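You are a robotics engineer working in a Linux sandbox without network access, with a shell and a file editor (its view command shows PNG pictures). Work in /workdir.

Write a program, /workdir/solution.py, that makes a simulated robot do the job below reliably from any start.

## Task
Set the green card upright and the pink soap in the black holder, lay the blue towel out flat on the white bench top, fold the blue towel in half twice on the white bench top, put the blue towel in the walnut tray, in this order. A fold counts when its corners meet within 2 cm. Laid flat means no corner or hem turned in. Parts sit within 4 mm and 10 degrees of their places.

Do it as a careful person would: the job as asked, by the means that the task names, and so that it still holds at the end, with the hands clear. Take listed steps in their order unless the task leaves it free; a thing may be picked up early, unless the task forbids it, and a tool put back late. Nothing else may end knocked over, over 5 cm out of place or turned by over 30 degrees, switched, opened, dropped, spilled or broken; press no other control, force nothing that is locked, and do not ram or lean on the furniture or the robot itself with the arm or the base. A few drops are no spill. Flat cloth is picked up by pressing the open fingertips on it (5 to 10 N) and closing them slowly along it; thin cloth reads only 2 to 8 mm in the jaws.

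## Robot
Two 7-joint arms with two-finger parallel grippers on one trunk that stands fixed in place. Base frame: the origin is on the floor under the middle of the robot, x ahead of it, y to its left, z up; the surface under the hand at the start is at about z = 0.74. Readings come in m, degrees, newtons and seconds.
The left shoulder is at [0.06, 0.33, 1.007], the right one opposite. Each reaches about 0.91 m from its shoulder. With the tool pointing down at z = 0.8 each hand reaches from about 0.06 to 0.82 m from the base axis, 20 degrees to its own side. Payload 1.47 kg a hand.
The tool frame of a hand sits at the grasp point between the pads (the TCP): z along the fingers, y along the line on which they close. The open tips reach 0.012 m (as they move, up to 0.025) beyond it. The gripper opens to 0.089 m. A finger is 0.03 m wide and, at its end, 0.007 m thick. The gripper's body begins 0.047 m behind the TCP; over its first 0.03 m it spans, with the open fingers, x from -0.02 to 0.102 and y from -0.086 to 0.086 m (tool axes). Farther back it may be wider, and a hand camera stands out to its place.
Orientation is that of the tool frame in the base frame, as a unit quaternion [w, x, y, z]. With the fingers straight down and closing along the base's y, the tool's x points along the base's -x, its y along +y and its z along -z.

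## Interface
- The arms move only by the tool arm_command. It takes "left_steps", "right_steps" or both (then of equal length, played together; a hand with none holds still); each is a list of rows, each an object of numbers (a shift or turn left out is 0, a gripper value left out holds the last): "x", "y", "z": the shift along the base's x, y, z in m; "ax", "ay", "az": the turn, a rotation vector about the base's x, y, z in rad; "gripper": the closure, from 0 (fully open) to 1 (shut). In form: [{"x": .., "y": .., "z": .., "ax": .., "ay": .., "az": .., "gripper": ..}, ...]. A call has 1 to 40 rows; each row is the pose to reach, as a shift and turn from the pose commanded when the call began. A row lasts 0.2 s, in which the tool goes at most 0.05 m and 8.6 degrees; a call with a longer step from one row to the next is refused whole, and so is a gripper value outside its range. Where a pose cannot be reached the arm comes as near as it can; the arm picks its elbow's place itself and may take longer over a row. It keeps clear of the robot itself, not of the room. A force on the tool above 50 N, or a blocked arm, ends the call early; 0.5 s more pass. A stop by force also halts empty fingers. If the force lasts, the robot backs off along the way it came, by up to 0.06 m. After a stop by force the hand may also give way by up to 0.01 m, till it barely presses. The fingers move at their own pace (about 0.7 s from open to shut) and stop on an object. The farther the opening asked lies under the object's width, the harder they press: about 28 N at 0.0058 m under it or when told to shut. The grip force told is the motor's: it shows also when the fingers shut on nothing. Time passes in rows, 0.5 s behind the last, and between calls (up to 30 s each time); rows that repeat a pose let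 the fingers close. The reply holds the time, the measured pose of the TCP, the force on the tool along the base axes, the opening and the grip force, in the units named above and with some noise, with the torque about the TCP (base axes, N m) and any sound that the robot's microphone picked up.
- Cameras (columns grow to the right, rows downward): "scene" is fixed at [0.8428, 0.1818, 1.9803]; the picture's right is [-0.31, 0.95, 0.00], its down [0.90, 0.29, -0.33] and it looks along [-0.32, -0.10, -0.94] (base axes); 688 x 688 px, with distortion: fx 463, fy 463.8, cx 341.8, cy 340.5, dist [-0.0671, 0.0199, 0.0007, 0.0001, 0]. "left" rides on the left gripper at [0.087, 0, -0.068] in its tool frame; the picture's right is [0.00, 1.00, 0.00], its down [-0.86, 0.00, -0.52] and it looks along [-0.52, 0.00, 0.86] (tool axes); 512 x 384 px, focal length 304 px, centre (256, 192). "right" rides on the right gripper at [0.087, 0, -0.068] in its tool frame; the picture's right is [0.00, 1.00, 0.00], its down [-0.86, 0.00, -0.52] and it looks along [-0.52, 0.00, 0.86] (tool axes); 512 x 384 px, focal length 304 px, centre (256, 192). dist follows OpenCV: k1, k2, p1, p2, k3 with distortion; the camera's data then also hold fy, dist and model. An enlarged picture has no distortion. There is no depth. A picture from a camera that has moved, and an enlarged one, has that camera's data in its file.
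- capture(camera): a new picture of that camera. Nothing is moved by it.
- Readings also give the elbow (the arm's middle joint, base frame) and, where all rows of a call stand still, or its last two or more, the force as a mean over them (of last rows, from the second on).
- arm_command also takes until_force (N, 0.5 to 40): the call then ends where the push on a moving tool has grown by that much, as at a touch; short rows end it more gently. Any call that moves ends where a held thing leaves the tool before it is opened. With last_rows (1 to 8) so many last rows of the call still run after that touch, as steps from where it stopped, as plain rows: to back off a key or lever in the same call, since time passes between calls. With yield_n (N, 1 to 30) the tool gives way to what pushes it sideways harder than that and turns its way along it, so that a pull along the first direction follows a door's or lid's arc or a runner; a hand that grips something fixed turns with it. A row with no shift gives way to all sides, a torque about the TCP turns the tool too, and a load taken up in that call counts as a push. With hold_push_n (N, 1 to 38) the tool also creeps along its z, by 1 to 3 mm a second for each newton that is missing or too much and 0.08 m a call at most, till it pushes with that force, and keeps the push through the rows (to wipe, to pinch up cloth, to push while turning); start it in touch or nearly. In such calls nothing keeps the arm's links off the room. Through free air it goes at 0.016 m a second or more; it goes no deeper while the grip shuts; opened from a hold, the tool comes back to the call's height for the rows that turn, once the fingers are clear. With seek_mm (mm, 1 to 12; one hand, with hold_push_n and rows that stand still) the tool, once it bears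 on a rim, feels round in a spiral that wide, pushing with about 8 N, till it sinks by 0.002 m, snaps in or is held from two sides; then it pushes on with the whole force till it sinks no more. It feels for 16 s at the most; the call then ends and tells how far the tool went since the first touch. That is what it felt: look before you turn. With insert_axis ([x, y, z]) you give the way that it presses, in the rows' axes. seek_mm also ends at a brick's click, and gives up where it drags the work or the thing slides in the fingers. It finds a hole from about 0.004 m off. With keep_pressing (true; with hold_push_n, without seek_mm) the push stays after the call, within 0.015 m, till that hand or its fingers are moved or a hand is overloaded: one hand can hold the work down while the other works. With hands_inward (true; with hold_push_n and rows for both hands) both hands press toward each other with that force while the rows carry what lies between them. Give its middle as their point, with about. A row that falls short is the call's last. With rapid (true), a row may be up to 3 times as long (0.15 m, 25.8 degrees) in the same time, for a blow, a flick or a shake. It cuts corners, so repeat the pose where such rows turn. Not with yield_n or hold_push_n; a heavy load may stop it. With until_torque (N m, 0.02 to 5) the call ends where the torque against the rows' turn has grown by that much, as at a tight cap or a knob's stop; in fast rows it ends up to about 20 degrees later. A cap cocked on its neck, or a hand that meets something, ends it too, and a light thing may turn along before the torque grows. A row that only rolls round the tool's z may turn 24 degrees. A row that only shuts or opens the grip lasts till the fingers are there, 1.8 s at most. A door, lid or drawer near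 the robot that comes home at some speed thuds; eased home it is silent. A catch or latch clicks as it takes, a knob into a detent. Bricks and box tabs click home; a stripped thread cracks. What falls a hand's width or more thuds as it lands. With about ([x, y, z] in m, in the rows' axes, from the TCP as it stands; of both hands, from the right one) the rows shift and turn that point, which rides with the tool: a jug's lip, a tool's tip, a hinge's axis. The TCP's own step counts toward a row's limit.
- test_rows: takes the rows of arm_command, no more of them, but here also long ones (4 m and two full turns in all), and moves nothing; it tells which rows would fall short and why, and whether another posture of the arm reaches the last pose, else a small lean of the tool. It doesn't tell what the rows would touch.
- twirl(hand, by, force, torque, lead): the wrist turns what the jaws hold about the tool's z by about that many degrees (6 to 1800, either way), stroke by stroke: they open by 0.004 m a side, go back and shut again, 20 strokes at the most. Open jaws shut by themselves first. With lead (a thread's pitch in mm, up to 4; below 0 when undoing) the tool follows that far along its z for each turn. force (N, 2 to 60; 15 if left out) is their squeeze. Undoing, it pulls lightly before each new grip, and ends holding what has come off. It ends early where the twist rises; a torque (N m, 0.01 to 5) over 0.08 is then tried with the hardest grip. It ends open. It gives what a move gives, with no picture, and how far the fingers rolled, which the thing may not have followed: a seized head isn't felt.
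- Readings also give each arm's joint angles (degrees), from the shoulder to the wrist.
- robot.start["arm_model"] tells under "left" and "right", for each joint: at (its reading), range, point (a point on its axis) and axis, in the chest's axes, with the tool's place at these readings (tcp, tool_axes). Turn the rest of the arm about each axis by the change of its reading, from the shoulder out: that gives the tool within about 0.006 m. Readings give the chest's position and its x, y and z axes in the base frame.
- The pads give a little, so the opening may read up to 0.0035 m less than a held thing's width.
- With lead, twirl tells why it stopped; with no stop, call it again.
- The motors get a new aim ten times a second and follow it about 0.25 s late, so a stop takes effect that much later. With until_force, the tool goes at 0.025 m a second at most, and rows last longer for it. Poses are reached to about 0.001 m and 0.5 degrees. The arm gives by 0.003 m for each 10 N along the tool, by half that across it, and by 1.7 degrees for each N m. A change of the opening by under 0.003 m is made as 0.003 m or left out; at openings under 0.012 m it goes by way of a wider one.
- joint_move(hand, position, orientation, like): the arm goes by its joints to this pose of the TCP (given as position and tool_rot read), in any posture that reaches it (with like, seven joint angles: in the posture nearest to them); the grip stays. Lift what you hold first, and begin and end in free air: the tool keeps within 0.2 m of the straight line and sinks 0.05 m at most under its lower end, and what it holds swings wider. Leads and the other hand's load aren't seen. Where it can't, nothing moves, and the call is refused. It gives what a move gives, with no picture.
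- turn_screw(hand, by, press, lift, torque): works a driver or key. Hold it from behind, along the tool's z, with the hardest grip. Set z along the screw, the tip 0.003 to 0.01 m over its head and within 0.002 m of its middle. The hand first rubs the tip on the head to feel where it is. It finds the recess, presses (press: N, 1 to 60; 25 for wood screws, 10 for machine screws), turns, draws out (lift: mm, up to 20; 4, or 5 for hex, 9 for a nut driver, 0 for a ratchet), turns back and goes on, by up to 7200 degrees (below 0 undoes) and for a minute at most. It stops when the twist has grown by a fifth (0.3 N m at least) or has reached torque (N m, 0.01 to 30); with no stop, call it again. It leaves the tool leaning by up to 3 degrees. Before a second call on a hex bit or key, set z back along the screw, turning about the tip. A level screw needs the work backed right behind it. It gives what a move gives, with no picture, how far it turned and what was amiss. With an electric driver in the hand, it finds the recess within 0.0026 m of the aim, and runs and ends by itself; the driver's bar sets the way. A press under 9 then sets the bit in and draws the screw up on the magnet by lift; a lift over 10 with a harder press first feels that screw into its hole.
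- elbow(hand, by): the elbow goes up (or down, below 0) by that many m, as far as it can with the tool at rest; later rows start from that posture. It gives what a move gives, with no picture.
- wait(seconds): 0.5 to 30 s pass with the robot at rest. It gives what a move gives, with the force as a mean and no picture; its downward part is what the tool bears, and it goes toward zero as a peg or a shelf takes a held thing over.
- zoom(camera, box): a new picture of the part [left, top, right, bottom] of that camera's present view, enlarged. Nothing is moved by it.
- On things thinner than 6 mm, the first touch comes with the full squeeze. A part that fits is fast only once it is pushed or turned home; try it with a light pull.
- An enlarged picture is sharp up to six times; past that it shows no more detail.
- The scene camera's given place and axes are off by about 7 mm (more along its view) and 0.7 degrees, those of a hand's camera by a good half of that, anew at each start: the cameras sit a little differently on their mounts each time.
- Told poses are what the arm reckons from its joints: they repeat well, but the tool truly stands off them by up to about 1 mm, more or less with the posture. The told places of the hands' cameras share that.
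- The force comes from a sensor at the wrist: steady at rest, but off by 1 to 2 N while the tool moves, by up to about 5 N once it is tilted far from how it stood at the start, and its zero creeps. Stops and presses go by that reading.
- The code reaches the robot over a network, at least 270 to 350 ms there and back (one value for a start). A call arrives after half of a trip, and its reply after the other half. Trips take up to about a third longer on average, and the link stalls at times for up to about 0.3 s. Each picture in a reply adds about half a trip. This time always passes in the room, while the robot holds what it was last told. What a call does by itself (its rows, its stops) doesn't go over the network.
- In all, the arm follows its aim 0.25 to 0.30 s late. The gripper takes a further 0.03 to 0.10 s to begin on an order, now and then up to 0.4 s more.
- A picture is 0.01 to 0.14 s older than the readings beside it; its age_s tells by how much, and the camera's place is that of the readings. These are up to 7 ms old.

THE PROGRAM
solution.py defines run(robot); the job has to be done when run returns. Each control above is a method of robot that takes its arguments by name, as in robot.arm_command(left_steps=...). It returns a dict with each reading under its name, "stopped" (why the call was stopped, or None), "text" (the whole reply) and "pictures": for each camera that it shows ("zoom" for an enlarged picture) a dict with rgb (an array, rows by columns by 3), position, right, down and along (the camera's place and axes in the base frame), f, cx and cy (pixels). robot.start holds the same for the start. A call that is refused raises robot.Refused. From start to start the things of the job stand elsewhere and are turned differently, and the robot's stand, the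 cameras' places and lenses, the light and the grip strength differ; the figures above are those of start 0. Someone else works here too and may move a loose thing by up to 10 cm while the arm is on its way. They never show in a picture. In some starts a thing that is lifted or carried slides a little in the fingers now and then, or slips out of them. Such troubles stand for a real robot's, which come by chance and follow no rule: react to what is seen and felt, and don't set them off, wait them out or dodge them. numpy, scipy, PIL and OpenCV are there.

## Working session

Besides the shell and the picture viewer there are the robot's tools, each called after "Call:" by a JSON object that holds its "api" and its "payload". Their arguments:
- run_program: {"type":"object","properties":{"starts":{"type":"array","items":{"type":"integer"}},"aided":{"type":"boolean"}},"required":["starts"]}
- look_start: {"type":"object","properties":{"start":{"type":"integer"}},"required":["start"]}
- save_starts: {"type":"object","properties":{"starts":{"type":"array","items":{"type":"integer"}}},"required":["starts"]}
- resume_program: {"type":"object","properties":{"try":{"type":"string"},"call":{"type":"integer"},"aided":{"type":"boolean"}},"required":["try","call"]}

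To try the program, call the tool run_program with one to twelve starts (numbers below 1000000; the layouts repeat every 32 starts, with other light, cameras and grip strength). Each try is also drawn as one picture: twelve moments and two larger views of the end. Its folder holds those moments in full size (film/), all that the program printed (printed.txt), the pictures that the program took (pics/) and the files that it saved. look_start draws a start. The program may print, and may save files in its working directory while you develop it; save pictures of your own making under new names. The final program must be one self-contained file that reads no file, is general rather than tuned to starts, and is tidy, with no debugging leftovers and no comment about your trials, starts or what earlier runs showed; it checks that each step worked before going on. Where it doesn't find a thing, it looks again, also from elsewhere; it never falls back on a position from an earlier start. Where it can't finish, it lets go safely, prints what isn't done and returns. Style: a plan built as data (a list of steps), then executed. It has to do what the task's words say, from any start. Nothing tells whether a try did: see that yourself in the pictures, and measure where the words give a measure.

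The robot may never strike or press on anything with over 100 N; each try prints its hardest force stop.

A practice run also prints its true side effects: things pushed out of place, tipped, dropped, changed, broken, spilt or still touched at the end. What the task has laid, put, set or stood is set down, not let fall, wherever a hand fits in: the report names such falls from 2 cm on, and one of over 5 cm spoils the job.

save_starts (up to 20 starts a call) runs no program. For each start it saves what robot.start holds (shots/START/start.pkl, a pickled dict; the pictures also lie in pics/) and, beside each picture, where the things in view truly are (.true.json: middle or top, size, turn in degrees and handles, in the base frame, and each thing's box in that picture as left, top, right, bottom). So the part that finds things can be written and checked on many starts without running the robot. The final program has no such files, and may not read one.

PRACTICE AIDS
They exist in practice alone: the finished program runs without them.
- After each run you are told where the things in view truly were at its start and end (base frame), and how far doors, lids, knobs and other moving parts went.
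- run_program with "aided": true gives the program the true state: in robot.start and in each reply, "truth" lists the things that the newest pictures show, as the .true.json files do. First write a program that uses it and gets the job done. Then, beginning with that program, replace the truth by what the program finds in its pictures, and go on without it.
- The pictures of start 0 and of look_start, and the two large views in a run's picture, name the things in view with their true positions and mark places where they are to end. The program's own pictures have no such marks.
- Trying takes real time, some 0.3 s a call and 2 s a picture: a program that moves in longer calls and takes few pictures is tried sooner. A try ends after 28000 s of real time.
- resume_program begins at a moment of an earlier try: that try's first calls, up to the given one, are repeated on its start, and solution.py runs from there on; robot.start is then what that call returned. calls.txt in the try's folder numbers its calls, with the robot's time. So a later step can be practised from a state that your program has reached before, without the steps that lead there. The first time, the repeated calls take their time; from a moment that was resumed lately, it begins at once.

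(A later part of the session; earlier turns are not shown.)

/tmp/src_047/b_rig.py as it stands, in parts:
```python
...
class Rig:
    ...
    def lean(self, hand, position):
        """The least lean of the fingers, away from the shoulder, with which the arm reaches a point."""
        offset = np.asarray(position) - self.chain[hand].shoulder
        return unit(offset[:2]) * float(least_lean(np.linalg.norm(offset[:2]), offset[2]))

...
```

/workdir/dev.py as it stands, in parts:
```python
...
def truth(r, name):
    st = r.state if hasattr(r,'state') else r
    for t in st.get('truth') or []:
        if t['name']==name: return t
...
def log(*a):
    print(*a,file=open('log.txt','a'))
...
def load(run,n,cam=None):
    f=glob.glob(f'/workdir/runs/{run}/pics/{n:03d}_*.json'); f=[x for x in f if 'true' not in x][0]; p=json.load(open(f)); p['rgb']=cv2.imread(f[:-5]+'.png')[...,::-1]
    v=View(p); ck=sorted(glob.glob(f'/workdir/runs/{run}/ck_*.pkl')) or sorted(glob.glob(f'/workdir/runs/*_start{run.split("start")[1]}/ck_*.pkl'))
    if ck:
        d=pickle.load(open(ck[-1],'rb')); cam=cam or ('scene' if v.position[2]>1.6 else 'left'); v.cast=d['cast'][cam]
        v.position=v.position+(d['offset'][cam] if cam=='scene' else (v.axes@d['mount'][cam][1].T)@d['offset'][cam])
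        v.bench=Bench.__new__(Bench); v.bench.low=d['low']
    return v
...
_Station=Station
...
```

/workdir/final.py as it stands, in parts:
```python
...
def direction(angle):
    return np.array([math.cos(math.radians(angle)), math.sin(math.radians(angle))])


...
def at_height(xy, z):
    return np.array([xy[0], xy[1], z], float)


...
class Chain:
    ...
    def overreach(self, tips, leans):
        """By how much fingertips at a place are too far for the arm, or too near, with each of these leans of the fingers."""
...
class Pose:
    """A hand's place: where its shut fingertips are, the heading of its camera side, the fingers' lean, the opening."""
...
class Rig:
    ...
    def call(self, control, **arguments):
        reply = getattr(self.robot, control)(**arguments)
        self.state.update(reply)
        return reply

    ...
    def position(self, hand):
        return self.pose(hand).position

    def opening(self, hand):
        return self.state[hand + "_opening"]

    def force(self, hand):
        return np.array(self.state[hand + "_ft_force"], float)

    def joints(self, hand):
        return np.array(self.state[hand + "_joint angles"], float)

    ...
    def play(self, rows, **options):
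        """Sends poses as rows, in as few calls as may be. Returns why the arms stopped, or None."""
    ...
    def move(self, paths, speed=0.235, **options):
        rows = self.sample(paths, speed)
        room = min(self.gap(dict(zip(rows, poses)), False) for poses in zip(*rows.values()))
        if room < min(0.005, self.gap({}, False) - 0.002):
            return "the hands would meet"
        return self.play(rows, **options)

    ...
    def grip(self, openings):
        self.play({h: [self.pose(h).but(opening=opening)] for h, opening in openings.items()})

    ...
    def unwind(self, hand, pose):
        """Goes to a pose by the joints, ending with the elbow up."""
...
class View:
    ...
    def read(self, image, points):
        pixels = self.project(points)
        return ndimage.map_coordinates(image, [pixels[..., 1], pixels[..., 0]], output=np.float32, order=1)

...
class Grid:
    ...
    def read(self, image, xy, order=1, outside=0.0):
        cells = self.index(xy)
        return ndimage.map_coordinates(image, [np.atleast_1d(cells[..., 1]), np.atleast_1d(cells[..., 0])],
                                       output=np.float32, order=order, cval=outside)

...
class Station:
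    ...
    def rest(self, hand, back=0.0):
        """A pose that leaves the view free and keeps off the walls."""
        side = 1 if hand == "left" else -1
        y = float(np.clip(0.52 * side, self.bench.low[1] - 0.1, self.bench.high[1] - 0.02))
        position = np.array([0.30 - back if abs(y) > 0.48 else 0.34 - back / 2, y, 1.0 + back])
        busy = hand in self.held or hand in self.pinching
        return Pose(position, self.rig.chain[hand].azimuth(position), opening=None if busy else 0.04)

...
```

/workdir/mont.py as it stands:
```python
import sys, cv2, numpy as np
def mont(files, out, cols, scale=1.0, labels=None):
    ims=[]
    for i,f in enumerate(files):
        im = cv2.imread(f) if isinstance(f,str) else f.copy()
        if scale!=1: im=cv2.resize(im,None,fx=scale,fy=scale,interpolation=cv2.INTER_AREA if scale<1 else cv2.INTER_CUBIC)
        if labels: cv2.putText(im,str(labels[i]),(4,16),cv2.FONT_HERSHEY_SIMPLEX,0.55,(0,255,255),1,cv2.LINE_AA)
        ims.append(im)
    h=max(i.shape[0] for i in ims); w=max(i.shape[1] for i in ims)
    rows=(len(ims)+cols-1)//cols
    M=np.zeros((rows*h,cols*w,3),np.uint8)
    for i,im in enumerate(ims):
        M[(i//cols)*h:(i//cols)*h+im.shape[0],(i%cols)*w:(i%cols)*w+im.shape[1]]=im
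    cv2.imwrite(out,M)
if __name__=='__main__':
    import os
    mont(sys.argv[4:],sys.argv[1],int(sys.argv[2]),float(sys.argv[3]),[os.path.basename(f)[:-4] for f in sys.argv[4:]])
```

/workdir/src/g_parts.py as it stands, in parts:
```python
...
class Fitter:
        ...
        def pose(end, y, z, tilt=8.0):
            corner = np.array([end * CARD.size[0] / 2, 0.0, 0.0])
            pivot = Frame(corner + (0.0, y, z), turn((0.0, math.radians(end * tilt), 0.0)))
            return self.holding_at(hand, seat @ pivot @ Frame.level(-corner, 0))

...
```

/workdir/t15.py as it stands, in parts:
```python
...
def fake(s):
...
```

```bash
cd /workdir; ls runs/133_start34 runs/133_start34/pics | head -120; cat runs/133_start34/log.txt | cut -c1-200; cat sheet.py; cat runs/133_start34/printed.txt | head -40
```

```text
runs/133_start34:
calls.txt
ck_0.pkl
ck_104.pkl
ck_13.pkl
ck_177.pkl
ck_239.pkl
ck_31.pkl
film
film.png
log.txt
pics
printed.txt
solution.py

runs/133_start34/pics:
000_left.json
000_left.png
000_right.json
000_right.png
000_scene.json
000_scene.png
004_scene.json
004_scene.png
005_zoom.json
005_zoom.png
006_zoom.json
006_zoom.png
008_left.json
008_left.png
013_right.json
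013_right.png
015_zoom.json
015_zoom.png
016_zoom.json
016_zoom.png
020_zoom.json
020_zoom.png
023_zoom.json
023_zoom.png
025_zoom.json
025_zoom.png
031_zoom.json
031_zoom.png
035_zoom.json
035_zoom.png
036_zoom.json
036_zoom.png
040_zoom.json
040_zoom.png
041_zoom.json
041_zoom.png
044_zoom.json
044_zoom.png
045_zoom.json
045_zoom.png
086_zoom.json
086_zoom.png
087_zoom.json
087_zoom.png
128_zoom.json
128_zoom.png
129_zoom.json
129_zoom.png
132_zoom.json
132_zoom.png
133_zoom.json
133_zoom.png
170_zoom.json
170_zoom.png
171_zoom.json
171_zoom.png
210_zoom.json
210_zoom.png
211_zoom.json
211_zoom.png
213_zoom.json
213_zoom.png
214_zoom.json
214_zoom.png
250_zoom.json
250_zoom.png
251_zoom.json
251_zoom.png
274_zoom.json
274_zoom.png
275_zoom.json
275_zoom.png
278_zoom.json
278_zoom.png
279_zoom.json
279_zoom.png
[0 rt0] CK 0 STEP 0 get ready
  survey {'tray': [419, -380], 'card': [562, 241], 'lder': [265, 372], 'soap': [376, 394]}
  survey {'tray': [419, -380], 'card': [562, 241], 'lder': [265, 372], 'soap': [376, 394]}
[24 rt30] CK 13 STEP 1 set the green card upright in the 
true up -1.773089895387727 [0.1762 0.7016 0.0002]
in hand 1.0 [-6.2875 -1.6714 63.3113] [0.4795 0.3508 0.0055]
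in hand 1.0 [-6.3312  0.1425 63.032 ] [-0.2512  0.3659 -0.0075]
   err(tool axes) held [-0.4573 -0.0085 -0.4826] holder [-0.987  -0.7074 -0.191 ]
   TEXT 28 clock: 61.3 left_position: [0.3001, 0.5194, 1.0239] left_tool_rot: [0.002, 0.944, 0.329, 0.002] left_ft_force: [0.3, 0.2, 0.0] left_ft_torque: [-0.02, 0.03, 0.0] left_opening: 0.0404 left_f
TROUBLE an arm fell short
  survey {'tray': [420, -377], 'lder': [266, 375], 'soap': [377, 397]}
FAILED set the green card upright in the black holder
[68 rt90] CK 31 STEP 1 set the green card upright in the 
in hand 1.0 [-6.723  -0.1265 62.6183] [0.0416 0.3765 0.    ]
   err(tool axes) held [ 0.3697 -0.2781  0.1446] holder [-1.2578 -0.9442 -0.2321]
   TEXT 35 clock: 79.4 left_position: [0.3001, 0.52, 1.0244] left_tool_rot: [0.002, 0.944, 0.329, 0.002] left_ft_force: [0.0, 0.2, -0.2] left_ft_torque: [-0.04, 0.0, 0.01] left_opening: 0.0404 left_fi
   TEXT 36 clock: 80.6 left_position: [0.3001, 0.5199, 1.0245] left_tool_rot: [0.002, 0.944, 0.329, 0.002] left_ft_force: [-0.3, 0.1, -0.2] left_ft_torque: [-0.02, -0.05, 0.0] left_opening: 0.04 left_
lowered 3.5 [ 1.0516 -2.4764 25.3112] [ 0.  -0.7  0.9] stopped in row 5 (ri
   TEXT 40 clock: 88.3 left_position: [0.3001, 0.5199, 1.0245] left_tool_rot: [0.002, 0.944, 0.329, 0.002] left_ft_force: [0.1, 0.3, 0.0] left_ft_torque: [-0.05, 0.01, 0.01] left_opening: 0.0404 left_
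lowered 3.5 [-0.809  0.253  5.906] [-0.3 -0.2  3. ] None
lowered 3.5 [-0.3275  0.2186  6.9082] [-0.1 -0.8 -0.5] stopped in row 4 (ri
   TEXT 46 clock: 97.8 left_position: [0.3001, 0.5199, 1.0245] left_tool_rot: [0.002, 0.944, 0.329, 0.002] left_ft_force: [0.0, 0.2, -0.1] left_ft_torque: [-0.04, 0.0, 0.01] left_opening: 0.0404 left_
lowered 3.5 [-0.0378  0.514   7.7887] [ 0.  -0.2 -0.1] None
   TEXT 49 clock: 102.7 left_position: [0.3001, 0.5199, 1.0245] left_tool_rot: [0.002, 0.944, 0.329, 0.002] left_ft_force: [0.1, 0.4, 0.0] left_ft_torque: [-0.07, 0.02, 0.0] left_opening: 0.0404 left_
lowered 3.5 [-1.0103  0.2203  6.0898] [ 0.  -0.2  2.5] None
   TEXT 52 clock: 107.3 left_position: [0.3001, 0.5199, 1.0245] left_tool_rot: [0.002, 0.944, 0.329, 0.002] left_ft_force: [-0.1, 0.3, -0.2] left_ft_torque: [-0.04, -0.02, 0.0] left_opening: 0.0404 le
lowered 3.5 [-0.4481  0.1649  6.4397] [ 0.1  0.  -0.1] None
   TEXT 55 clock: 112.1 left_position: [0.3001, 0.5198, 1.0245] left_tool_rot: [0.002, 0.944, 0.329, 0.002] left_ft_force: [-0.1, 0.3, -0.3] left_ft_torque: [-0.05, -0.01, 0.01] left_opening: 0.0404 l
lowered 3.5 [-0.1381  0.6436  7.3235] [ 0.2 -0.3  2.4] None
   TEXT 58 clock: 117.0 left_position: [0.3001, 0.5199, 1.0245] left_tool_rot: [0.002, 0.944, 0.329, 0.002] left_ft_force: [0.1, 0.2, -0.2] left_ft_torque: [-0.03, 0.02, 0.0] left_opening: 0.0404 left
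lowered 3.5 [-0.3168  0.3428  4.9086] [ 0.2 -0.3  1.2] None
   TEXT 61 clock: 121.7 left_position: [0.3001, 0.5198, 1.0245] left_tool_rot: [0.002, 0.944, 0.329, 0.002] left_ft_force: [0.0, 0.2, -0.1] left_ft_torque: [-0.03, -0.01, 0.01] left_opening: 0.0404 le
lowered 3.5 [-0.3628  0.8755  6.7231] [ 0.4 -0.7  1.9] None
   TEXT 64 clock: 126.5 left_position: [0.3001, 0.5199, 1.0245] left_tool_rot: [0.002, 0.944, 0.329, 0.002] left_ft_force: [-0.2, 0.5, -0.3] left_ft_torque: [-0.07, -0.04, 0.0] left_opening: 0.0404 le
lowered 3.5 [0.0633 0.3222 5.2234] [-0.4 -0.5  1.3] None
in hand 1.0 [-6.4781 -0.1293 62.6542] [-0.2293 -0.0885 -0.0042]
   err(tool axes) held [-0.4648 -0.3738 -0.9038] holder [-0.9518 -0.907  -0.1788]
   TEXT 69 clock: 132.4 left_position: [0.3001, 0.5199, 1.0245] left_tool_rot: [0.002, 0.944, 0.329, 0.002] left_ft_force: [0.0, 0.5, 0.0] left_ft_torque: [-0.07, -0.01, 0.01] left_opening: 0.0404 lef
   TEXT 70 clock: 133.6 left_position: [0.3001, 0.5199, 1.0245] left_tool_rot: [0.002, 0.944, 0.329, 0.002] left_ft_force: [0.3, 0.4, -0.3] left_ft_torque: [-0.06, 0.04, 0.0] left_opening: 0.0404 left
   TEXT 71 clock: 135.1 left_position: [0.3001, 0.5199, 1.0245] left_tool_rot: [0.002, 0.944, 0.329, 0.002] left_ft_force: [0.1, 0.5, -0.3] left_ft_torque: [-0.07, 0.0, 0.0] left_opening: 0.0404 left_
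lowered 3.5 [-0.6945  0.4763 28.9726] [-0.1 -0.5  2.7] None
lowered 3.5 [0.9725 0.2432 7.5305] [-0.2 -1.4  0.9] stopped in row 4 (ri
lowered 3.5 [-0.703  -0.3953  7.2152] [-0.3  0.  -0.3] stopped in row 4 (ri
lowered 3.5 [-0.5493  0.2038  7.0152] [ 0.  -0.4 -0.2] stopped in row 4 (ri
lowered 3.5 [-0.3259  0.1915  7.5842] [-0.2 -0.1 -0.1] stopped in row 5 (ri
lowered 3.5 [ 0.4177 -0.2252  7.4631] [ 0.  -0.3 -0.3] stopped in row 3 (ri
lowered 3.5 [-0.201   1.379   8.3983] [-0.5 -0.8  1.4] stopped in row 5 (ri
lowered 3.5 [-0.0034 -0.4151  6.2474] [-0.3 -0.5  0.3] stopped in row 5 (ri
lowered 3.5 [-0.0753  0.2651  7.6484] [ 0.2 -1.3  1.2] stopped in row 4 (ri
lowered 3.5 [-0.8144  0.7183  6.1983] [-0.4 -0.3  0.6] stopped in row 4 (ri
TROUBLE the green card does not go into the holder
   TEXT 100 clock: 179.5 left_position: [0.3002, 0.5198, 1.0244] left_tool_rot: [0.002, 0.944, 0.329, 0.002] left_ft_force: [0.2, 0.4, -0.3] left_ft_torque: [-0.06, 0.03, 0.01] left_opening: 0.0404 le
  survey {'tray': [420, -376], 'soap': [377, 398]}
FAILED set the green card upright in the black holder
[185 rt292] CK 104 STEP 1 set the green card upright in the 
in hand 1.0 [-6.6268  0.3696 62.5507] [-0.0437 -0.02   -0.0034]
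   err(tool axes) held [-0.4178 -0.0114 -0.8564] holder [-0.9646 -0.9302 -0.1925]
   TEXT 108 clock: 196.9 left_position: [0.2999, 0.52, 1.0245] left_tool_rot: [0.002, 0.944, 0.329, 0.002] left_ft_force: [0.0, 0.3, -0.3] left_ft_torque: [-0.05, 0.0, 0.01] left_opening: 0.0404 left_
   TEXT 109 clock: 198.0 left_position: [0.2999, 0.52, 1.0245] left_tool_rot: [0.002, 0.944, 0.329, 0.002] left_ft_force: [0.3, 0.2, -0.2] left_ft_torque: [-0.04, 0.05, 0.01] left_opening: 0.0404 left
lowered 3.5 [ 0.4441 -1.1487 28.825 ] [-0.1 -0.7  1. ] stopped in row 1 (ri
lowered 3.5 [-0.8295  0.2013  4.7778] [ 0.2 -0.3  1. ] stopped in row 5 (ri
lowered 3.5 [ 0.1287 -0.141   5.4422] [ 0.1 -0.4  0.5] stopped in row 5 (ri
lowered 3.5 [-0.1191 -0.4591  4.7421] [-0.1 -0.5  0.3] stopped in row 6 (ri
lowered 3.5 [-0.0355 -0.6707  4.8594] [ 0.3 -1.   1.9] stopped in row 6 (ri
lowered 3.5 [ 0.0112 -0.6241  4.61  ] [ 0.  -0.3  0.1] stopped in row 4 (ri
lowered 3.5 [0.1857 0.7286 5.8104] [-0.3 -0.6  1.3] stopped in row 6 (ri
lowered 3.5 [0.0827 0.2748 4.6261] [ 0.  -0.4  0.7] stopped in row 5 (ri
lowered 3.5 [-0.0393  0.029   5.9104] [ 0.1 -0.3  0.5] stopped in row 5 (ri
lowered 3.5 [-0.2924 -0.6255  4.0261] [ 0.1 -0.2  0.9] stopped in row 7 (ri
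in hand 1.0 [-6.5751 -0.3437 62.632 ] [ 0.086  -0.1326  0.0065]
   err(tool axes) held [-0.3124  0.2087 -1.1389] holder [-0.8601 -0.9102 -0.1586]
   TEXT 142 clock: 251.4 left_position: [0.2998, 0.5201, 1.0245] left_tool_rot: [0.002, 0.944, 0.329, 0.002] left_ft_force: [-0.2, 0.5, -0.4] left_ft_torque: [-0.08, -0.03, 0.01] left_opening: 0.0404 
   TEXT 143 clock: 252.6 left_position: [0.2999, 0.52, 1.0245] left_tool_rot: [0.002, 0.944, 0.329, 0.002] left_ft_force: [0.1, 0.4, -0.1] left_ft_torque: [-0.07, 0.01, 0.0] left_opening: 0.0404 left_
   TEXT 144 clock: 254.2 left_position: [0.2999, 0.52, 1.0245] left_tool_rot: [0.002, 0.944, 0.329, 0.002] left_ft_force: [0.2, 0.4, -0.1] left_ft_torque: [-0.07, 0.02, 0.0] left_opening: 0.0404 left_
lowered 3.5 [-0.8269  1.5825 26.01  ] [-0.5  0.2  4.2] None
lowered 3.5 [0.3011 0.1058 6.7193] [-0.6 -2.1  2.9] stopped in row 5 (ri
lowered 3.5 [-0.8235  0.3037  7.3182] [-0.1 -0.2  0.5] stopped in row 4 (ri
   TEXT 153 clock: 268.4 left_position: [0.3, 0.52, 1.0245] left_tool_rot: [0.002, 0.944, 0.329, 0.002] left_ft_force: [0.2, 0.2, -0.2] left_ft_torque: [-0.04, 0.03, 0.01] left_opening: 0.0404 left_fi
lowered 3.5 [-0.0844 -0.1387  6.8841] [-0.1 -0.2  0.5] stopped in row 5 (ri
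lowered 3.5 [-0.1561  0.1657  7.2199] [ 0.3 -0.3  0.6] stopped in row 4 (ri
lowered 3.5 [-0.6932 -0.2378  6.0999] [ 0.  -0.2  0.2] stopped in row 5 (ri
lowered 3.5 [-0.2921  0.1154  7.7525] [0.1 0.1 0.4] stopped in row 3 (ri
lowered 3.5 [-0.3193  0.4849  6.4504] [ 0.  -0.2  0.3] stopped in row 4 (ri
lowered 3.5 [0.0782 0.0995 7.9524] [ 0.1 -0.2  0.4] stopped in row 4 (ri
lowered 3.5 [-0.0432  0.2328  6.3662] [0.  0.1 0.4] stopped in row 4 (ri
TROUBLE the green card does not go into the holder
   TEXT 173 clock: 299.1 left_position: [0.3001, 0.5199, 1.0245] left_tool_rot: [0.002, 0.944, 0.329, 0.002] left_ft_force: [0.3, 0.3, -0.1] left_ft_torque: [-0.05, 0.05, 0.0] left_opening: 0.0404 lef
  survey {'tray': [420, -376], 'lder': [266, 376], 'soap': [377, 398]}
FAILED set the green card upright in the black holder
[304 rt487] CK 177 STEP 1 set the green card upright in the 
in hand 1.0 [-6.7416 -0.1223 62.6411] [-0.0859 -0.0905 -0.0007]
   err(tool axes) held [-0.2001 -0.5364 -0.7542] holder [-1.0004 -1.3094 -0.1874]
   TEXT 181 clock: 316.2 left_position: [0.2999, 0.52, 1.0245] left_tool_rot: [0.002, 0.944, 0.329, 0.002] left_ft_force: [0.3, 0.3, -0.1] left_ft_torque: [-0.06, 0.03, 0.0] left_opening: 0.0404 left_
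   TEXT 182 clock: 317.4 left_position: [0.2999, 0.52, 1.0245] left_tool_rot: [0.002, 0.944, 0.329, 0.002] left_ft_force: [0.3, 0.1, -0.3] left_ft_torque: [-0.02, 0.05, 0.01] left_opening: 0.0404 left
lowered 3.5 [-0.2271 -1.1719 27.9077] [0.  0.  0.1] stopped in row 1 (ri
lowered 3.5 [-0.728   0.2877  4.9327] [-0.1  0.   0.5] stopped in row 6 (ri
lowered 3.5 [0.3005 0.0762 5.4495] [-0.2  0.   0.4] stopped in row 4 (ri
lowered 3.5 [-0.4416 -0.3661  4.8498] [ 0.  -0.4  0.3] stopped in row 5 (ri
lowered 3.5 [0.3713 0.8767 5.7495] [ 0.3 -0.2  0.3] stopped in row 5 (ri
lowered 3.5 [-0.2119  0.3746  4.9495] [-0.1 -0.2  0.2] stopped in row 5 (ri
lowered 3.5 [-0.3556  0.0329  5.2852] [-0.1 -0.3  0.4] stopped in row 5 (ri
lowered 3.5 [0.6465 0.1729 4.7315] [-0.1  0.2  0.2] stopped in row 6 (ri
lowered 3.5 [0.1125 0.7697 5.9494] [0.1 0.1 0.3] stopped in row 4 (ri
lowered 3.5 [-0.1544 -0.2758  4.3497] [0.  0.  0.2] stopped in row 6 (ri
in hand 1.0 [-6.6449 -0.1313 62.6364] [ 0.0771 -0.033   0.0044]
   err(tool axes) held [ 0.2501 -0.4566 -1.178 ] holder [-0.9677 -0.9302 -0.1751]
   TEXT 216 clock: 370.8 left_position: [0.2999, 0.52, 1.0245] left_tool_rot: [0.002, 0.944, 0.329, 0.002] left_ft_force: [0.2, 0.4, 0.0] left_ft_torque: [-0.07, 0.02, 0.0] left_opening: 0.0404 left_f
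   TEXT 217 clock: 372.3 left_position: [0.2999, 0.52, 1.0245] left_tool_rot: [0.002, 0.944, 0.329, 0.002] left_ft_force: [0.2, 0.5, 0.0] left_ft_torque: [-0.08, 0.03, 0.01] left_opening: 0.0404 left_
lowered 3.5 [-1.6105  0.5796 26.7895] [-0.6  0.3  5.3] None
lowered 3.5 [ 0.9126 -0.1724  5.4172] [0.1 0.3 0.2] stopped in row 3 (ri
lowered 3.5 [-0.2628 -0.3712  5.2013] [-0.1  0.1  0.4] stopped in row 5 (ri
lowered 3.5 [0.0448 0.3173 5.3169] [ 0.  -0.1  0.1] stopped in row 5 (ri
lowered 3.5 [ 0.4095 -0.0213 -0.7992] [ 0.1  0.  -0.4] None
lowered 3.5 [-0.1508 -0.2563 -1.3533] [ 0.2  0.1 -0.6] None
  survey {'tray': [420, -376], 'card': [266, 347], 'lder': [266, 376], 'soap': [377, 398]}
seated green card 0.44029850746268656 [1.5928 2.2001 3.9174] 8.166287677468702 2.5615020882875683
FAILED set the green card upright in the black holder
[418 rt643] CK 239 STEP 1 set the green card upright in the 
STOPPED
import sys,glob
from mont import *
pat=sys.argv[1:]; fs=[]
H=int(pat.pop(0)); cols=int(pat.pop(0))
for p in pat: fs+=[f for f in sorted(glob.glob(p)) if '/000_' not in f]
ims=[cv2.imread(f) for f in fs]
ims=[cv2.resize(i,(int(i.shape[1]*H/i.shape[0]),H),interpolation=cv2.INTER_AREA) for i in ims]
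mont(ims,'v/a.png',cols,1,[f.split('/')[1].split('start')[-1]+':'+f.split('/')[-1][:-4] for f in fs])
trouble: an arm fell short
trouble: the green card does not go into the holder
trouble: the green card does not go into the holder
```

```bash
cd /workdir; python3 sheet.py 330 4 'runs/133_start34/pics/02*_zoom.png' 'runs/133_start34/pics/03[1-6]_zoom.png' 'runs/133_start34/pics/04[0-5]_zoom.png'; sed -n 20,45p runs/133_start34/calls.txt | cut -c1-220
```

```text
20 45.8 s arm_command
21 49.1 s arm_command
22 51.6 s arm_command
23 52.0 s zoom
24 53.8 s arm_command
25 58.5 s arm_command
26 58.9 s zoom
27 59.8 s zoom
28 61.3 s arm_command
29 67.7 s arm_command
30 68.2 s zoom
31 69.0 s zoom
32 76.5 s arm_command
33 76.8 s zoom
34 77.7 s zoom
35 79.4 s arm_command
36 80.6 s arm_command
37 83.2 s arm_command
38 85.2 s arm_command
39 86.4 s arm_command
40 88.3 s arm_command
41 90.3 s arm_command
42 91.5 s arm_command
43 93.2 s arm_command
44 95.0 s arm_command
45 96.2 s arm_command
```

View /workdir/v/a.png

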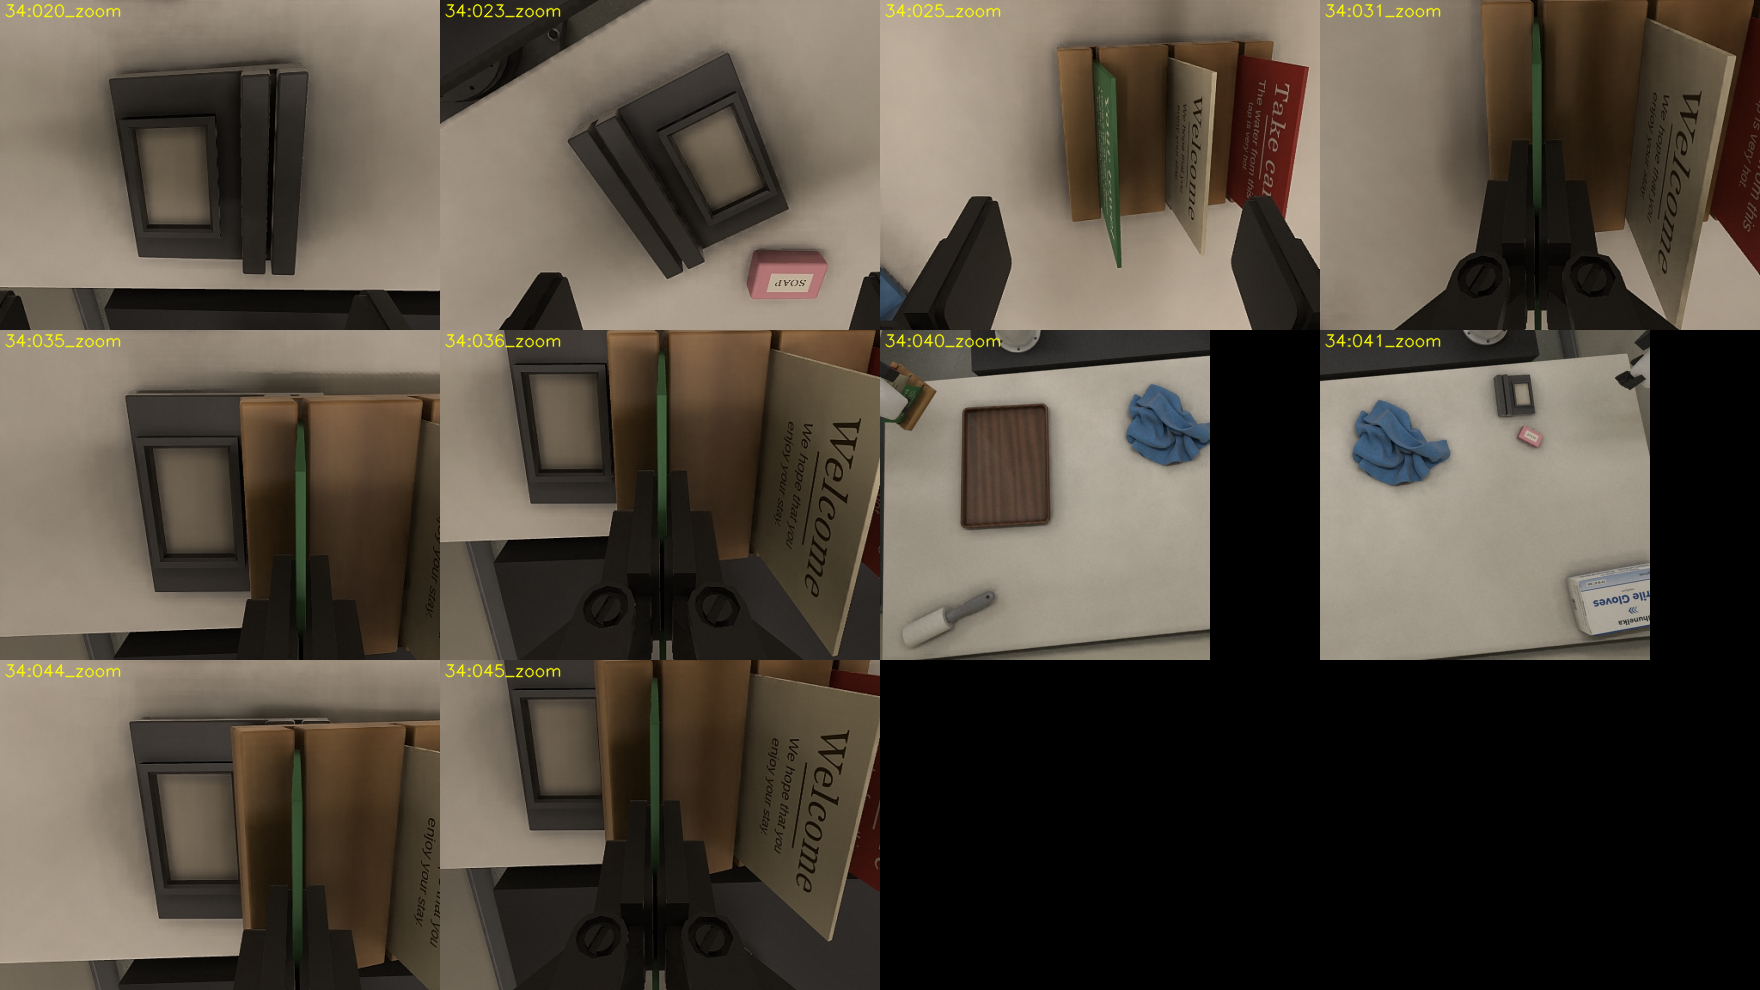

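```bash
cd /workdir; ls shots | sort -n | tr '\n' ' '; cat t20.py | head -60; ls shots/2 shots/2/pics; python3 - <<'E'
import json,glob
p=json.load(open(glob.glob('/workdir/shots/2/pics/*scene.true.json')[0])); 
for t in (p if isinstance(p,list) else p.get('things',p)): print(t if not isinstance(t,dict) else {k:v for k,v in t.items() if k in('name','centre','size','turn','turn_deg','yaw')})
E
```

```text
0 1 2 3 4 5 6 7 8 9 10 11 12 13 14 15 16 17 18 19 20 21 22 23 24 25 26 27 28 29 30 31 exec(open('/workdir/t15.py').read().split("if __name__")[0])
for s in map(int,sys.argv[1:]) if sys.argv[1:] else range(32):
    st=fake(s); c=Cloth(st); S=Spreader(c); S.choose_site(); F=Folder(c); site=S.site; way=site.axes[:2,0]
    t0=time.time(); pull=F.pull([Corner(site.outward((x*0.22,y*0.1475,0))[:2],[(1,0),(0,1)]) for x,y in ((-1,1),(-1,-1),(1,-1),(1,1))],way); t0=time.time()-t0
    T=Frame(site.origin+at_height(pull-way*0.01,0),site.axes)
    K=lambda p,e: Corner(T.outward((*p,0))[:2],[T.axes[:2,:2]@x for x in e])
    L=[]
    def log(*a): L.append(a)
    F.share_out(K((0.005,-0.15),[(1,0),(0,1)]),K((0.22,-0.15),[(-1,0),(0,1)]),T.axes[:2,1])
    o=L[-1][1]; R=Room(st); sp=[R.grid.read(R.space,T.outward([(x,y,0) for x in np.linspace(0,0.22,8)])[:,:2]).min() for y in (0.1475,-0.15)]
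    def log(*a): pass
    print(s,'site',site.origin[:2].round(2),round(site.yaw),'pull %.2f %.3f'%(pull@way,pull@across(way)),'f2 %.1f'%o[0],o[1][0][0],o[2],'room L %.3f R %.3f t%.1f'%(*sp,t0))
shots/2:
pics
start.pkl

shots/2/pics:
000_left.json
000_left.png
000_left.true.json
000_right.json
000_right.png
000_right.true.json
000_scene.json
000_scene.png
000_scene.true.json
{'name': 'black holder', 'centre': [0.267, 0.375, 0.755], 'size': [0.104, 0.092, 0.03], 'yaw': 178.0}
{'name': 'green card', 'centre': [0.566, 0.242, 0.783], 'size': [0.09, 0.002, 0.07], 'yaw': -87.0}
{'name': 'pink soap', 'centre': [0.379, 0.397, 0.749], 'size': [0.055, 0.035, 0.019], 'yaw': -124.0}
{'name': 'blue towel', 'centre': [0.366, 0.051, 0.763]}
{'name': 'white bench top', 'size': [1.39, 0.69], 'yaw': -90.0}
{'name': 'tray', 'size': [0.213, 0.298], 'yaw': -92.0}
{'name': 'cream card', 'centre': [0.608, 0.244, 0.783], 'size': [0.09, 0.002, 0.07], 'yaw': -87.0}
{'name': 'red card', 'centre': [0.65, 0.246, 0.783], 'size': [0.09, 0.002, 0.07], 'yaw': -87.0}
{'name': 'oak card rack', 'centre': [0.608, 0.244, 0.751], 'size': [0.104, 0.124, 0.022], 'yaw': -87.0}
```

```bash
cd /workdir; cat t15.py | head -30; cat > t40.py <<'E'
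exec(open('/workdir/t15.py').read().split("if __name__")[0])
for s in range(32):
    st=fake(s); rig=st.rig; T={t['name']:t for t in json.load(open(f'/workdir/shots/{s}/pics/000_scene.true.json'))} if isinstance(json.load(open(f'/workdir/shots/{s}/pics/000_scene.true.json')),list) else {t['name']:t for t in json.load(open(f'/workdir/shots/{s}/pics/000_scene.true.json'))['things']}
    out=[]
    for n in ('green card','pink soap','black holder'):
        if n not in T: out.append(n+' hidden'); continue
        c=np.array(T[n]['centre']); z=0.79 if n=='green card' else 0.75
        out.append('%s y%4.0f '%(n[:4],T[n]['yaw'])+' '.join('%s%.2f(%2.0f)'%(h[0],np.linalg.norm(c[:2]-rig.chain[h].shoulder[:2]),1000*rig.chain[h].overreach(at_height(c,z),np.zeros(2))) for h in HANDS))
    print(s,' | '.join(out), 'slot', np.round(np.linalg.norm(np.subtract(T['green card']['centre'],T['oak card rack']['centre'])[:2]),3) if 'oak card rack' in T and 'green card' in T else '')
E
python3 t40.py
```

```text
exec(open('/workdir/dev.py').read())
from lay import layout, rect
import sys
def log(*a): pass
START=pickle.load(open('shots/0/start.pkl','rb'))
class FakeRobot:
    class Refused(Exception): pass
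    def __init__(s): s.start=dict(START)
def fake(s):
    T=layout(s); st=_Station.__new__(_Station); st.rig=Rig(FakeRobot()); st.eyes=None
    st.bench=Bench.__new__(Bench); st.bench.low=np.array(T['white bench top']['top'][:2])-Bench.SIZE/2
    tr=T.get('walnut tray') or T['tray']; c=tr.get('centre',tr.get('top')); H=T['black holder']; G=T['green card']
    st.things={HOLDER:Frame.level(at_height(H['centre'],TOP),H['yaw']),TRAY:Frame.level(at_height(c,TOP),tr['yaw'] if abs(wrap(tr['yaw'],180))<45 else tr['yaw']+90)}
    rc=np.array(G['centre'][:2])+0.042*direction(G['yaw']+90)
    if 'oak card rack' in T: rc=T['oak card rack']['centre']
    st.clutter=Frame.level(at_height(rc,TOP),G['yaw']).outward([(x,y,0) for x in np.arange(-0.05,0.051,0.006) for y in np.arange(-0.063,0.064,0.006)])[:,:2]
    st.held={}; st.pinching={}; st.heap=np.zeros((0,2)); return st
def canvas(st,S=190):
    im=np.full((int(1.1*S),int(1.5*S),3),255,np.uint8); y0=st.bench.low[1]+0.695
    P=lambda p: np.round(np.stack([(0.75+y0-np.asarray(p)[...,1])*S,(1.07-np.asarray(p)[...,0])*S],-1)).astype(np.int32)
    cv2.fillPoly(im,[P(rect(st.bench.low+Bench.SIZE/2,Bench.SIZE,0))],(225,225,225))
    for sh,col in((HOLDER,(0,0,0)),(TRAY,(30,60,120))): cv2.fillPoly(im,[P(rect(st.things[sh].origin,sh.size,st.things[sh].yaw))],col)
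    cv2.fillPoly(im,[cv2.convexHull(P(st.clutter))],(0,150,200))
    for sy,col in((0.33,(0,160,0)),(-0.33,(0,0,255))): cv2.circle(im,tuple(P([0.06,sy]).tolist()),4,col,-1)
    cv2.rectangle(im,(0,0),(im.shape[1]-1,im.shape[0]-1),(0,0,0),1); return im,P
def save(ims):
    ims+=[ims[0]*0]*(-len(ims)%6); cv2.imwrite('v/a.png',np.vstack([np.hstack(ims[i:i+6]) for i in range(0,len(ims),6)]))
if __name__=='__main__':
    ims=[]
    for s in range(32):
0 gree y -99 l0.63( 0) r0.87(171) | pink y-106 l0.56( 0) r0.73(25) | blac y  51 l0.49( 0) r0.85(148) slot 
1 gree y-124 l0.46( 0) r0.84(139) | pink y 140 l0.28( 1) r0.81(113) | blac y  38 l0.28( 3) r0.66( 0) slot 
2 gree y -87 l0.51( 0) r0.76(65) | pink y-124 l0.33( 0) r0.79(93) | blac y 178 l0.21(73) r0.74(34) slot 0.042
3 gree y -61 l0.48( 0) r0.79(94) | pink y-107 l0.25(32) r0.51( 0) | blac y -81 l0.27(19) r0.79(84) slot 0.042
4 gree y -98 l0.43( 0) r0.73(28) | pink y  26 l0.27(16) r0.60( 0) | blac y-153 l0.29( 0) r0.75(53) slot 
5 gree y-103 l0.46( 0) r0.87(170) | pink y -99 l0.36( 0) r0.83(128) | blac y  55 l0.32( 0) r0.70( 3) slot 0.041
6 gree y -68 l0.59( 0) r1.09(387) | pink y 114 l0.44( 0) r0.96(258) | blac y  -2 l0.56( 0) r1.13(431) slot 0.042
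7 gree y -78 l0.63( 0) r1.04(336) | pink y  -6 l0.50( 0) r0.98(280) | blac y  11 l0.50( 0) r1.05(346) slot 0.042
8 gree y-112 l0.58( 0) r0.75(48) | pink y -42 l0.30( 0) r0.64( 0) | blac y-164 l0.36( 0) r0.50( 0) slot 0.042
9 gree y-125 l0.73(35) r1.18(482) | pink y-147 l0.58( 0) r1.14(439) | blac y -88 l0.49( 0) r1.03(325) slot 
10 gree y -64 l0.51( 0) r0.98(277) | pink y  17 l0.45( 0) r1.00(301) | blac y  61 l0.31( 0) r0.85(145) slot 0.042
11 gree y-106 l0.69( 0) r0.83(128) | pink y -93 l0.50( 0) r0.57( 0) | blac y 132 l0.44( 0) r0.77(70) slot 0.043
12 gree y -92 l0.49( 0) r0.64( 0) | pink y 146 l0.37( 0) r0.53( 0) | blac y -94 l0.31( 0) r0.67( 0) slot 0.042
13 gree y-104 l0.55( 0) r0.88(185) | pink y 152 l0.58( 0) r0.77(70) | blac y 133 l0.42( 0) r0.85(146) slot 
14 gree y-116 l0.69( 0) r0.93(229) | pink y  62 l0.53( 0) r0.89(185) | blac y  38 l0.50( 0) r0.72(18) slot 
15 gree y -63 l0.54( 0) r0.76(63) | pink y-141 l0.38( 0) r0.69( 0) | blac y 141 l0.29( 0) r0.78(80) slot 0.042
16 gree y-102 l0.69( 0) r0.92(219) | pink y -42 l0.58( 0) r0.78(75) | blac y-166 l0.53( 0) r0.90(199) slot 
17 gree y-106 l0.63( 0) r0.88(184) | pink y-104 l0.57( 0) r0.93(232) | blac y  91 l0.42( 0) r0.59( 0) slot 
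18 gree y-118 l0.53( 0) r0.90(201) | pink y 114 l0.35( 0) r0.84(138) | blac y  20 l0.32( 0) r0.73(28) slot 0.042
19 gree y -70 l0.48( 0) r0.75(49) | pink y-130 l0.24(46) r0.65( 0) | blac y  97 l0.33( 0) r0.58( 0) slot 0.042
20 gree y -61 l0.67( 0) r0.83(128) | pink y 106 l0.58( 0) r0.76(55) | blac y  -7 l0.51( 0) r0.89(187) slot 0.042
21 gree y-103 l0.65( 0) r1.06(356) | pink y-146 l0.45( 0) r0.97(269) | blac y 102 l0.44( 0) r0.86(161) slot 
22 gree y-102 l0.47( 0) r0.75(49) | pink y -36 l0.34( 0) r0.54( 0) | blac y  68 l0.34( 0) r0.81(110) slot 0.042
23 gree y-118 l0.68( 0) r0.96(256) | pink y  80 l0.59( 0) r0.82(124) | blac y  91 l0.44( 0) r0.67( 0) slot 
24 gree y-117 l0.67( 0) r0.88(180) | pink y -17 l0.45( 0) r0.86(160) | blac y 174 l0.45( 0) r0.75(46) slot 
25 gree y -75 l0.55( 0) r0.82(126) | pink y-164 l0.38( 0) r0.64( 0) | blac y   7 l0.40( 0) r0.80(97) slot 0.042
26 gree y -84 l0.42( 0) r0.80(97) | pink y  73 l0.32( 0) r0.62( 0) | blac y-125 l0.21(73) r0.71( 6) slot 0.042
27 gree y-106 l0.65( 0) r0.72(19) | pink y 127 l0.58( 0) r0.81(110) | blac y-142 l0.52( 0) r0.57( 0) slot 
28 gree y -80 l0.56( 0) r0.93(233) | pink y-151 l0.30( 0) r0.83(130) | blac y-164 l0.40( 0) r1.00(297) slot 0.043
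29 gree y -56 l0.76(63) r0.64( 0) | pink y 166 l0.70( 2) r0.72(19) | blac y 137 l0.51( 0) r0.51( 0) slot 
30 gree y -77 l0.67( 0) r0.80(99) | pink y  96 l0.61( 0) r0.70( 0) | blac y   0 l0.54( 0) r0.82(121) slot 
31 gree y -60 l0.61( 0) r1.04(343) | pink y-103 l0.56( 0) r1.09(393) | blac y -54 l0.41( 0) r0.98(275) slot 0.042
```

```bash
cd /workdir; ls -d runs/*_start2 runs/*_start26 runs/*_start34 runs/*_start58 runs/133*; python3 - <<'E'
import pickle,numpy as np
S=pickle.load(open('/workdir/shots/0/start.pkl','rb')); m=S['arm_model']['left']; print(np.round(m['range'],0)); print(np.round(m['point'],3)); print(np.round(m['axis'],2)); print(m['at'])
E
cat > solution.py <<'E'
exec(open('/workdir/dev.py').read())
def run(robot):
    st=_Station(robot); rig=st.rig; h='left'
    for hand in HANDS: rig.unwind(hand, st.rest(hand))
    for r in (0.28,0.24,0.21,0.18):
        for roll in (0,80,-80,150):
            p=Pose(at_height(rig.chain[h].shoulder[:2]+r*direction(12),0.83),12+roll,opening=0.03)
            stop=rig.move({h:[p.but(z=0.9),p]})
            log(r,roll,stop,'miss',((rig.position(h)-p.position)*1000).round(),rig.pose(h).lean.round(1),rig.joints(h),rig.state['left_elbow'], 'over',rig.chain[h].overreach(p.position,np.zeros(2)))
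E
```

```text
runs/040_start26
runs/041_start2
runs/042_start34
runs/042_start58
runs/043_start34
runs/044_start34
runs/045_start34
runs/046_start34
runs/109_start34
runs/133_start10
runs/133_start12
runs/133_start14
runs/133_start21
runs/133_start24
runs/133_start29
runs/133_start34
runs/133_start34
runs/133_start41
runs/133_start47
runs/133_start6
runs/133_start8
runs/133_start9
[[-175.  175.]
 [-116.  118.]
 [-175.  175.]
 [  -3.  181.]
 [-175.  175.]
 [ -95.  178.]
 [-175.  175.]]
[[0.06  0.33  0.   ]
 [0.06  0.33  0.   ]
 [0.005 0.279 0.283]
 [0.04  0.316 0.297]
 [0.282 0.566 0.253]
 [0.282 0.566 0.253]
 [0.335 0.621 0.156]]
[[ 0.    0.   -1.  ]
 [-0.68  0.73  0.  ]
 [ 0.19  0.17 -0.97]
 [-0.72  0.69 -0.01]
 [-0.66 -0.68  0.34]
 [-0.72  0.7  -0.  ]
 [ 0.    0.    1.  ]]
[-43.15, -14.8, -3.09, 124.6, -0.83, 70.19, 134.14]
```

Call:
{"api": "run_program", "payload": {"starts": [2], "aided": true}}

```text
start 2: the program ran to its end; ended at 97 s after 22 calls; force stops 0; side effects: none; picture: runs/134_start2/film.png
truly, at the start (base frame, m): black holder middle [0.267, 0.375, 0.755], turned 178.0 degrees; green card middle [0.566, 0.242, 0.783], turned -87.0 degrees; pink soap middle [0.379, 0.397, 0.749], turned -124.0 degrees; blue towel middle [0.366, 0.051, 0.763], its own corners [[0.279, -0.007, 0.743], [0.441, -0.019, 0.743], [0.366, 0.184, 0.743], [0.297, -0.022, 0.766]], 27% lying open; white bench top top [0.529, 0.0, 0.74], turned -90.0 degrees; tray top [0.427, -0.377, 0.745], turned -92.0 degrees; cream card middle [0.608, 0.244, 0.783], turned -87.0 degrees; red card middle [0.65, 0.246, 0.783], turned -87.0 degrees; oak card rack middle [0.608, 0.244, 0.751], turned -87.0 degrees
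truly, at the end (base frame, m): black holder middle [0.267, 0.375, 0.755], turned 178.0 degrees; green card middle [0.566, 0.242, 0.783], turned -87.0 degrees; pink soap middle [0.379, 0.397, 0.749], turned -124.0 degrees; blue towel middle [0.366, 0.051, 0.763], its own corners [[0.279, -0.007, 0.743], [0.441, -0.019, 0.743], [0.366, 0.184, 0.743], [0.297, -0.022, 0.766]], 27% lying open; white bench top top [0.529, 0.0, 0.74], turned -90.0 degrees; tray top [0.427, -0.377, 0.745], turned -92.0 degrees; walnut tray middle [0.427, -0.377, 0.752], turned -92.0 degrees; cream card middle [0.608, 0.244, 0.783], turned -87.0 degrees; oak card rack middle [0.608, 0.244, 0.751], turned -87.0 degrees; red card middle [0.65, 0.246, 0.783], turned -87.0 degrees
```

```bash
cd /workdir; cat runs/134_start2/log.txt | cut -c1-250 | grep -v TEXT
```

```text
0.28 0 None miss [ 0. -0.  0.] [-0.2 -0. ] [-23.1 -28.7  12.1 163.2   8.   45.4  -6. ] [-0.0239, 0.2821, 1.289] over 0.0
0.28 80 None miss [-0. -0.  1.] [-0.4  0.1] [-39.2 -31.6  29.7 162.5  20.2  47.9  64.9] [-0.0121, 0.2372, 1.28] over 0.0
0.28 -80 None miss [-0. -0. -1.] [-0.3 -0.2] [ -7.1 -28.1  -5.5 163.2  -3.4  45.2 -77.8] [-0.0318, 0.3241, 1.29] over 0.0
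0.28 150 None miss [-1. -0. -0.] [0. 0.] [-54.3 -38.1  45.5 161.8  33.8  52.3 124.1] [0.0021, 0.185, 1.2602] over 0.0
0.24 0 None miss [-0. -0.  0.] [-0.   0.2] [-19.3 -40.1   8.9 170.2   7.3  49.8  -5.1] [-0.0781, 0.273, 1.2641] over 0.020521742672147236
0.24 80 None miss [ 1. -0.  0.] [-0.2 -0. ] [-36.1 -43.   27.9 169.2  23.5  52.9  62.4] [-0.0601, 0.212, 1.2532] over 0.020521742672147236
0.24 -80 None miss [-0.  0. -0.] [-0.4  0. ] [ -3.1 -39.6 -10.2 169.9  -8.7  49.9 -73.4] [-0.087, 0.331, 1.2659] over 0.020521742672147236
0.24 150 None miss [-0. -0.  0.] [-0.2 -0.1] [-51.5 -50.7  44.3 167.8  38.5  60.  120.3] [-0.0379, 0.148, 1.2218] over 0.020521742672147236
0.21 0 None miss [-0.  0.  0.] [-0.3 -0.3] [-17.4 -49.7   6.4 174.8   6.2  55.4  -4.8] [-0.1189, 0.268, 1.236] over 0.04579887332907859
0.21 80 None miss [-0.  0.  0.] [-0.3 -0. ] [-33.9 -53.5  26.8 174.   24.8  59.2  61.4] [-0.0992, 0.194, 1.2189] over 0.04579887332907859
0.21 -80 None miss [ 0. -0. -1.] [-0.2 -0.3] [ -1.2 -50.4 -13.7 174.8 -12.4  55.7 -70.7] [-0.1339, 0.338, 1.2331] over 0.04579887332907859
0.21 150 None miss [ 0.  0. -1.] [-0.1 -0.2] [-49.5 -61.7  43.5 172.3  41.   67.6 118.3] [-0.0679, 0.124, 1.1801] over 0.04579887332907859
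0.18 0 None miss [-1. -0.  0.] [-0.4 -0.2] [-15.1 -62.5   4.2 179.4   4.1  63.6  -3.3] [-0.1669, 0.2648, 1.1889] over 0.0692093397984086
0.18 80 None miss [0. 1. 0.] [-0.3  0.4] [-31.3 -66.1  25.7 178.5  25.   67.4  61.8] [-0.1409, 0.1809, 1.1691] over 0.0692093397984086
0.18 -80 None miss [ 0. -1.  0.] [-0.4  0. ] [  0.8 -63.4 -16.6 178.9 -16.4  64.9 -67.7] [-0.179, 0.3478, 1.183] over 0.0692093397984086
0.18 150 None miss [0. 0. 0.] [-0.1  0.2] [-35.6 -68.3  30.7 178.2  30.2  69.6 127.5] [-0.1318, 0.1588, 1.1567] over 0.0692093397984086
```

```bash
cd /workdir; sed -n 12,27p runs/133_start34/calls.txt; cat > solution.py <<'E'
exec(open('/workdir/dev.py').read())
def run(robot):
    rig=Rig(robot); h='right'
    P=rig.pose(h); log('pose',P.position,P.heading,P.lean,rig.opening(h),rig.force(h))
    rig.call('wait',seconds=0.5); log('rest',rig.force(h),rig.state['right_ft_torque'])
    for dz in (0.004,0.01,0.02,0.03):
        rig.play({h:[P.but(UP*dz)]*4}); log(dz,rig.force(h),rig.state['right_ft_torque']); rig.call('capture',camera=h); log(truth(rig,'oak card rack'))
    rig.play({h:[P.but(UP*0.015),P,P]}); rig.grip({h:0.02}); rig.call('wait',seconds=0.5); log('open',rig.force(h),rig.state['right_ft_torque'])
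E
```

```text
12 24.6 s zoom
13 25.5 s zoom
14 31.7 s arm_command
15 32.2 s zoom
16 38.6 s arm_command
17 39.0 s zoom
18 43.3 s arm_command
19 43.7 s zoom
20 45.8 s arm_command
21 49.1 s arm_command
22 51.6 s arm_command
23 52.0 s zoom
24 53.8 s arm_command
25 58.5 s arm_command
26 58.9 s zoom
27 59.8 s zoom
```

Call:
{"api": "resume_program", "payload": {"try": "133_start34", "call": 23, "aided": true}}

```text
start 34: the program ran to its end; ended at 67 s after 12 calls; force stops 0; side effects: none; picture: runs/135_start34/film.png
truly, at the start (base frame, m): black holder middle [0.267, 0.375, 0.755], turned 178.0 degrees; green card middle [0.566, 0.242, 0.783], turned -87.0 degrees; pink soap middle [0.379, 0.397, 0.749], turned -124.0 degrees; blue towel middle [0.366, 0.051, 0.763], its own corners [[0.279, -0.007, 0.743], [0.441, -0.019, 0.743], [0.366, 0.184, 0.743], [0.297, -0.022, 0.766]], 27% lying open; white bench top top [0.529, 0.0, 0.74], turned -90.0 degrees; tray top [0.427, -0.377, 0.745], turned -92.0 degrees; cream card middle [0.608, 0.244, 0.783], turned -87.0 degrees; red card middle [0.65, 0.246, 0.783], turned -87.0 degrees; oak card rack middle [0.608, 0.244, 0.751], turned -87.0 degrees
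truly, at the end (base frame, m): black holder middle [0.267, 0.375, 0.755], turned 178.0 degrees; green card middle [0.569, 0.242, 0.783], turned -88.0 degrees; pink soap middle [0.379, 0.397, 0.749], turned -124.0 degrees; blue towel middle [0.366, 0.051, 0.763], its own corners [[0.279, -0.007, 0.743], [0.441, -0.019, 0.743], [0.366, 0.184, 0.743], [0.297, -0.022, 0.766]], 27% lying open; white bench top top [0.529, 0.0, 0.74], turned -90.0 degrees; tray top [0.427, -0.377, 0.745], turned -92.0 degrees; cream card middle [0.608, 0.243, 0.783], turned -88.0 degrees; oak card rack middle [0.611, 0.243, 0.751], turned -88.0 degrees; red card middle [0.65, 0.244, 0.783], turned -88.0 degrees; box of nitrile gloves middle [0.779, 0.54, 0.773], turned -86.0 degrees
```

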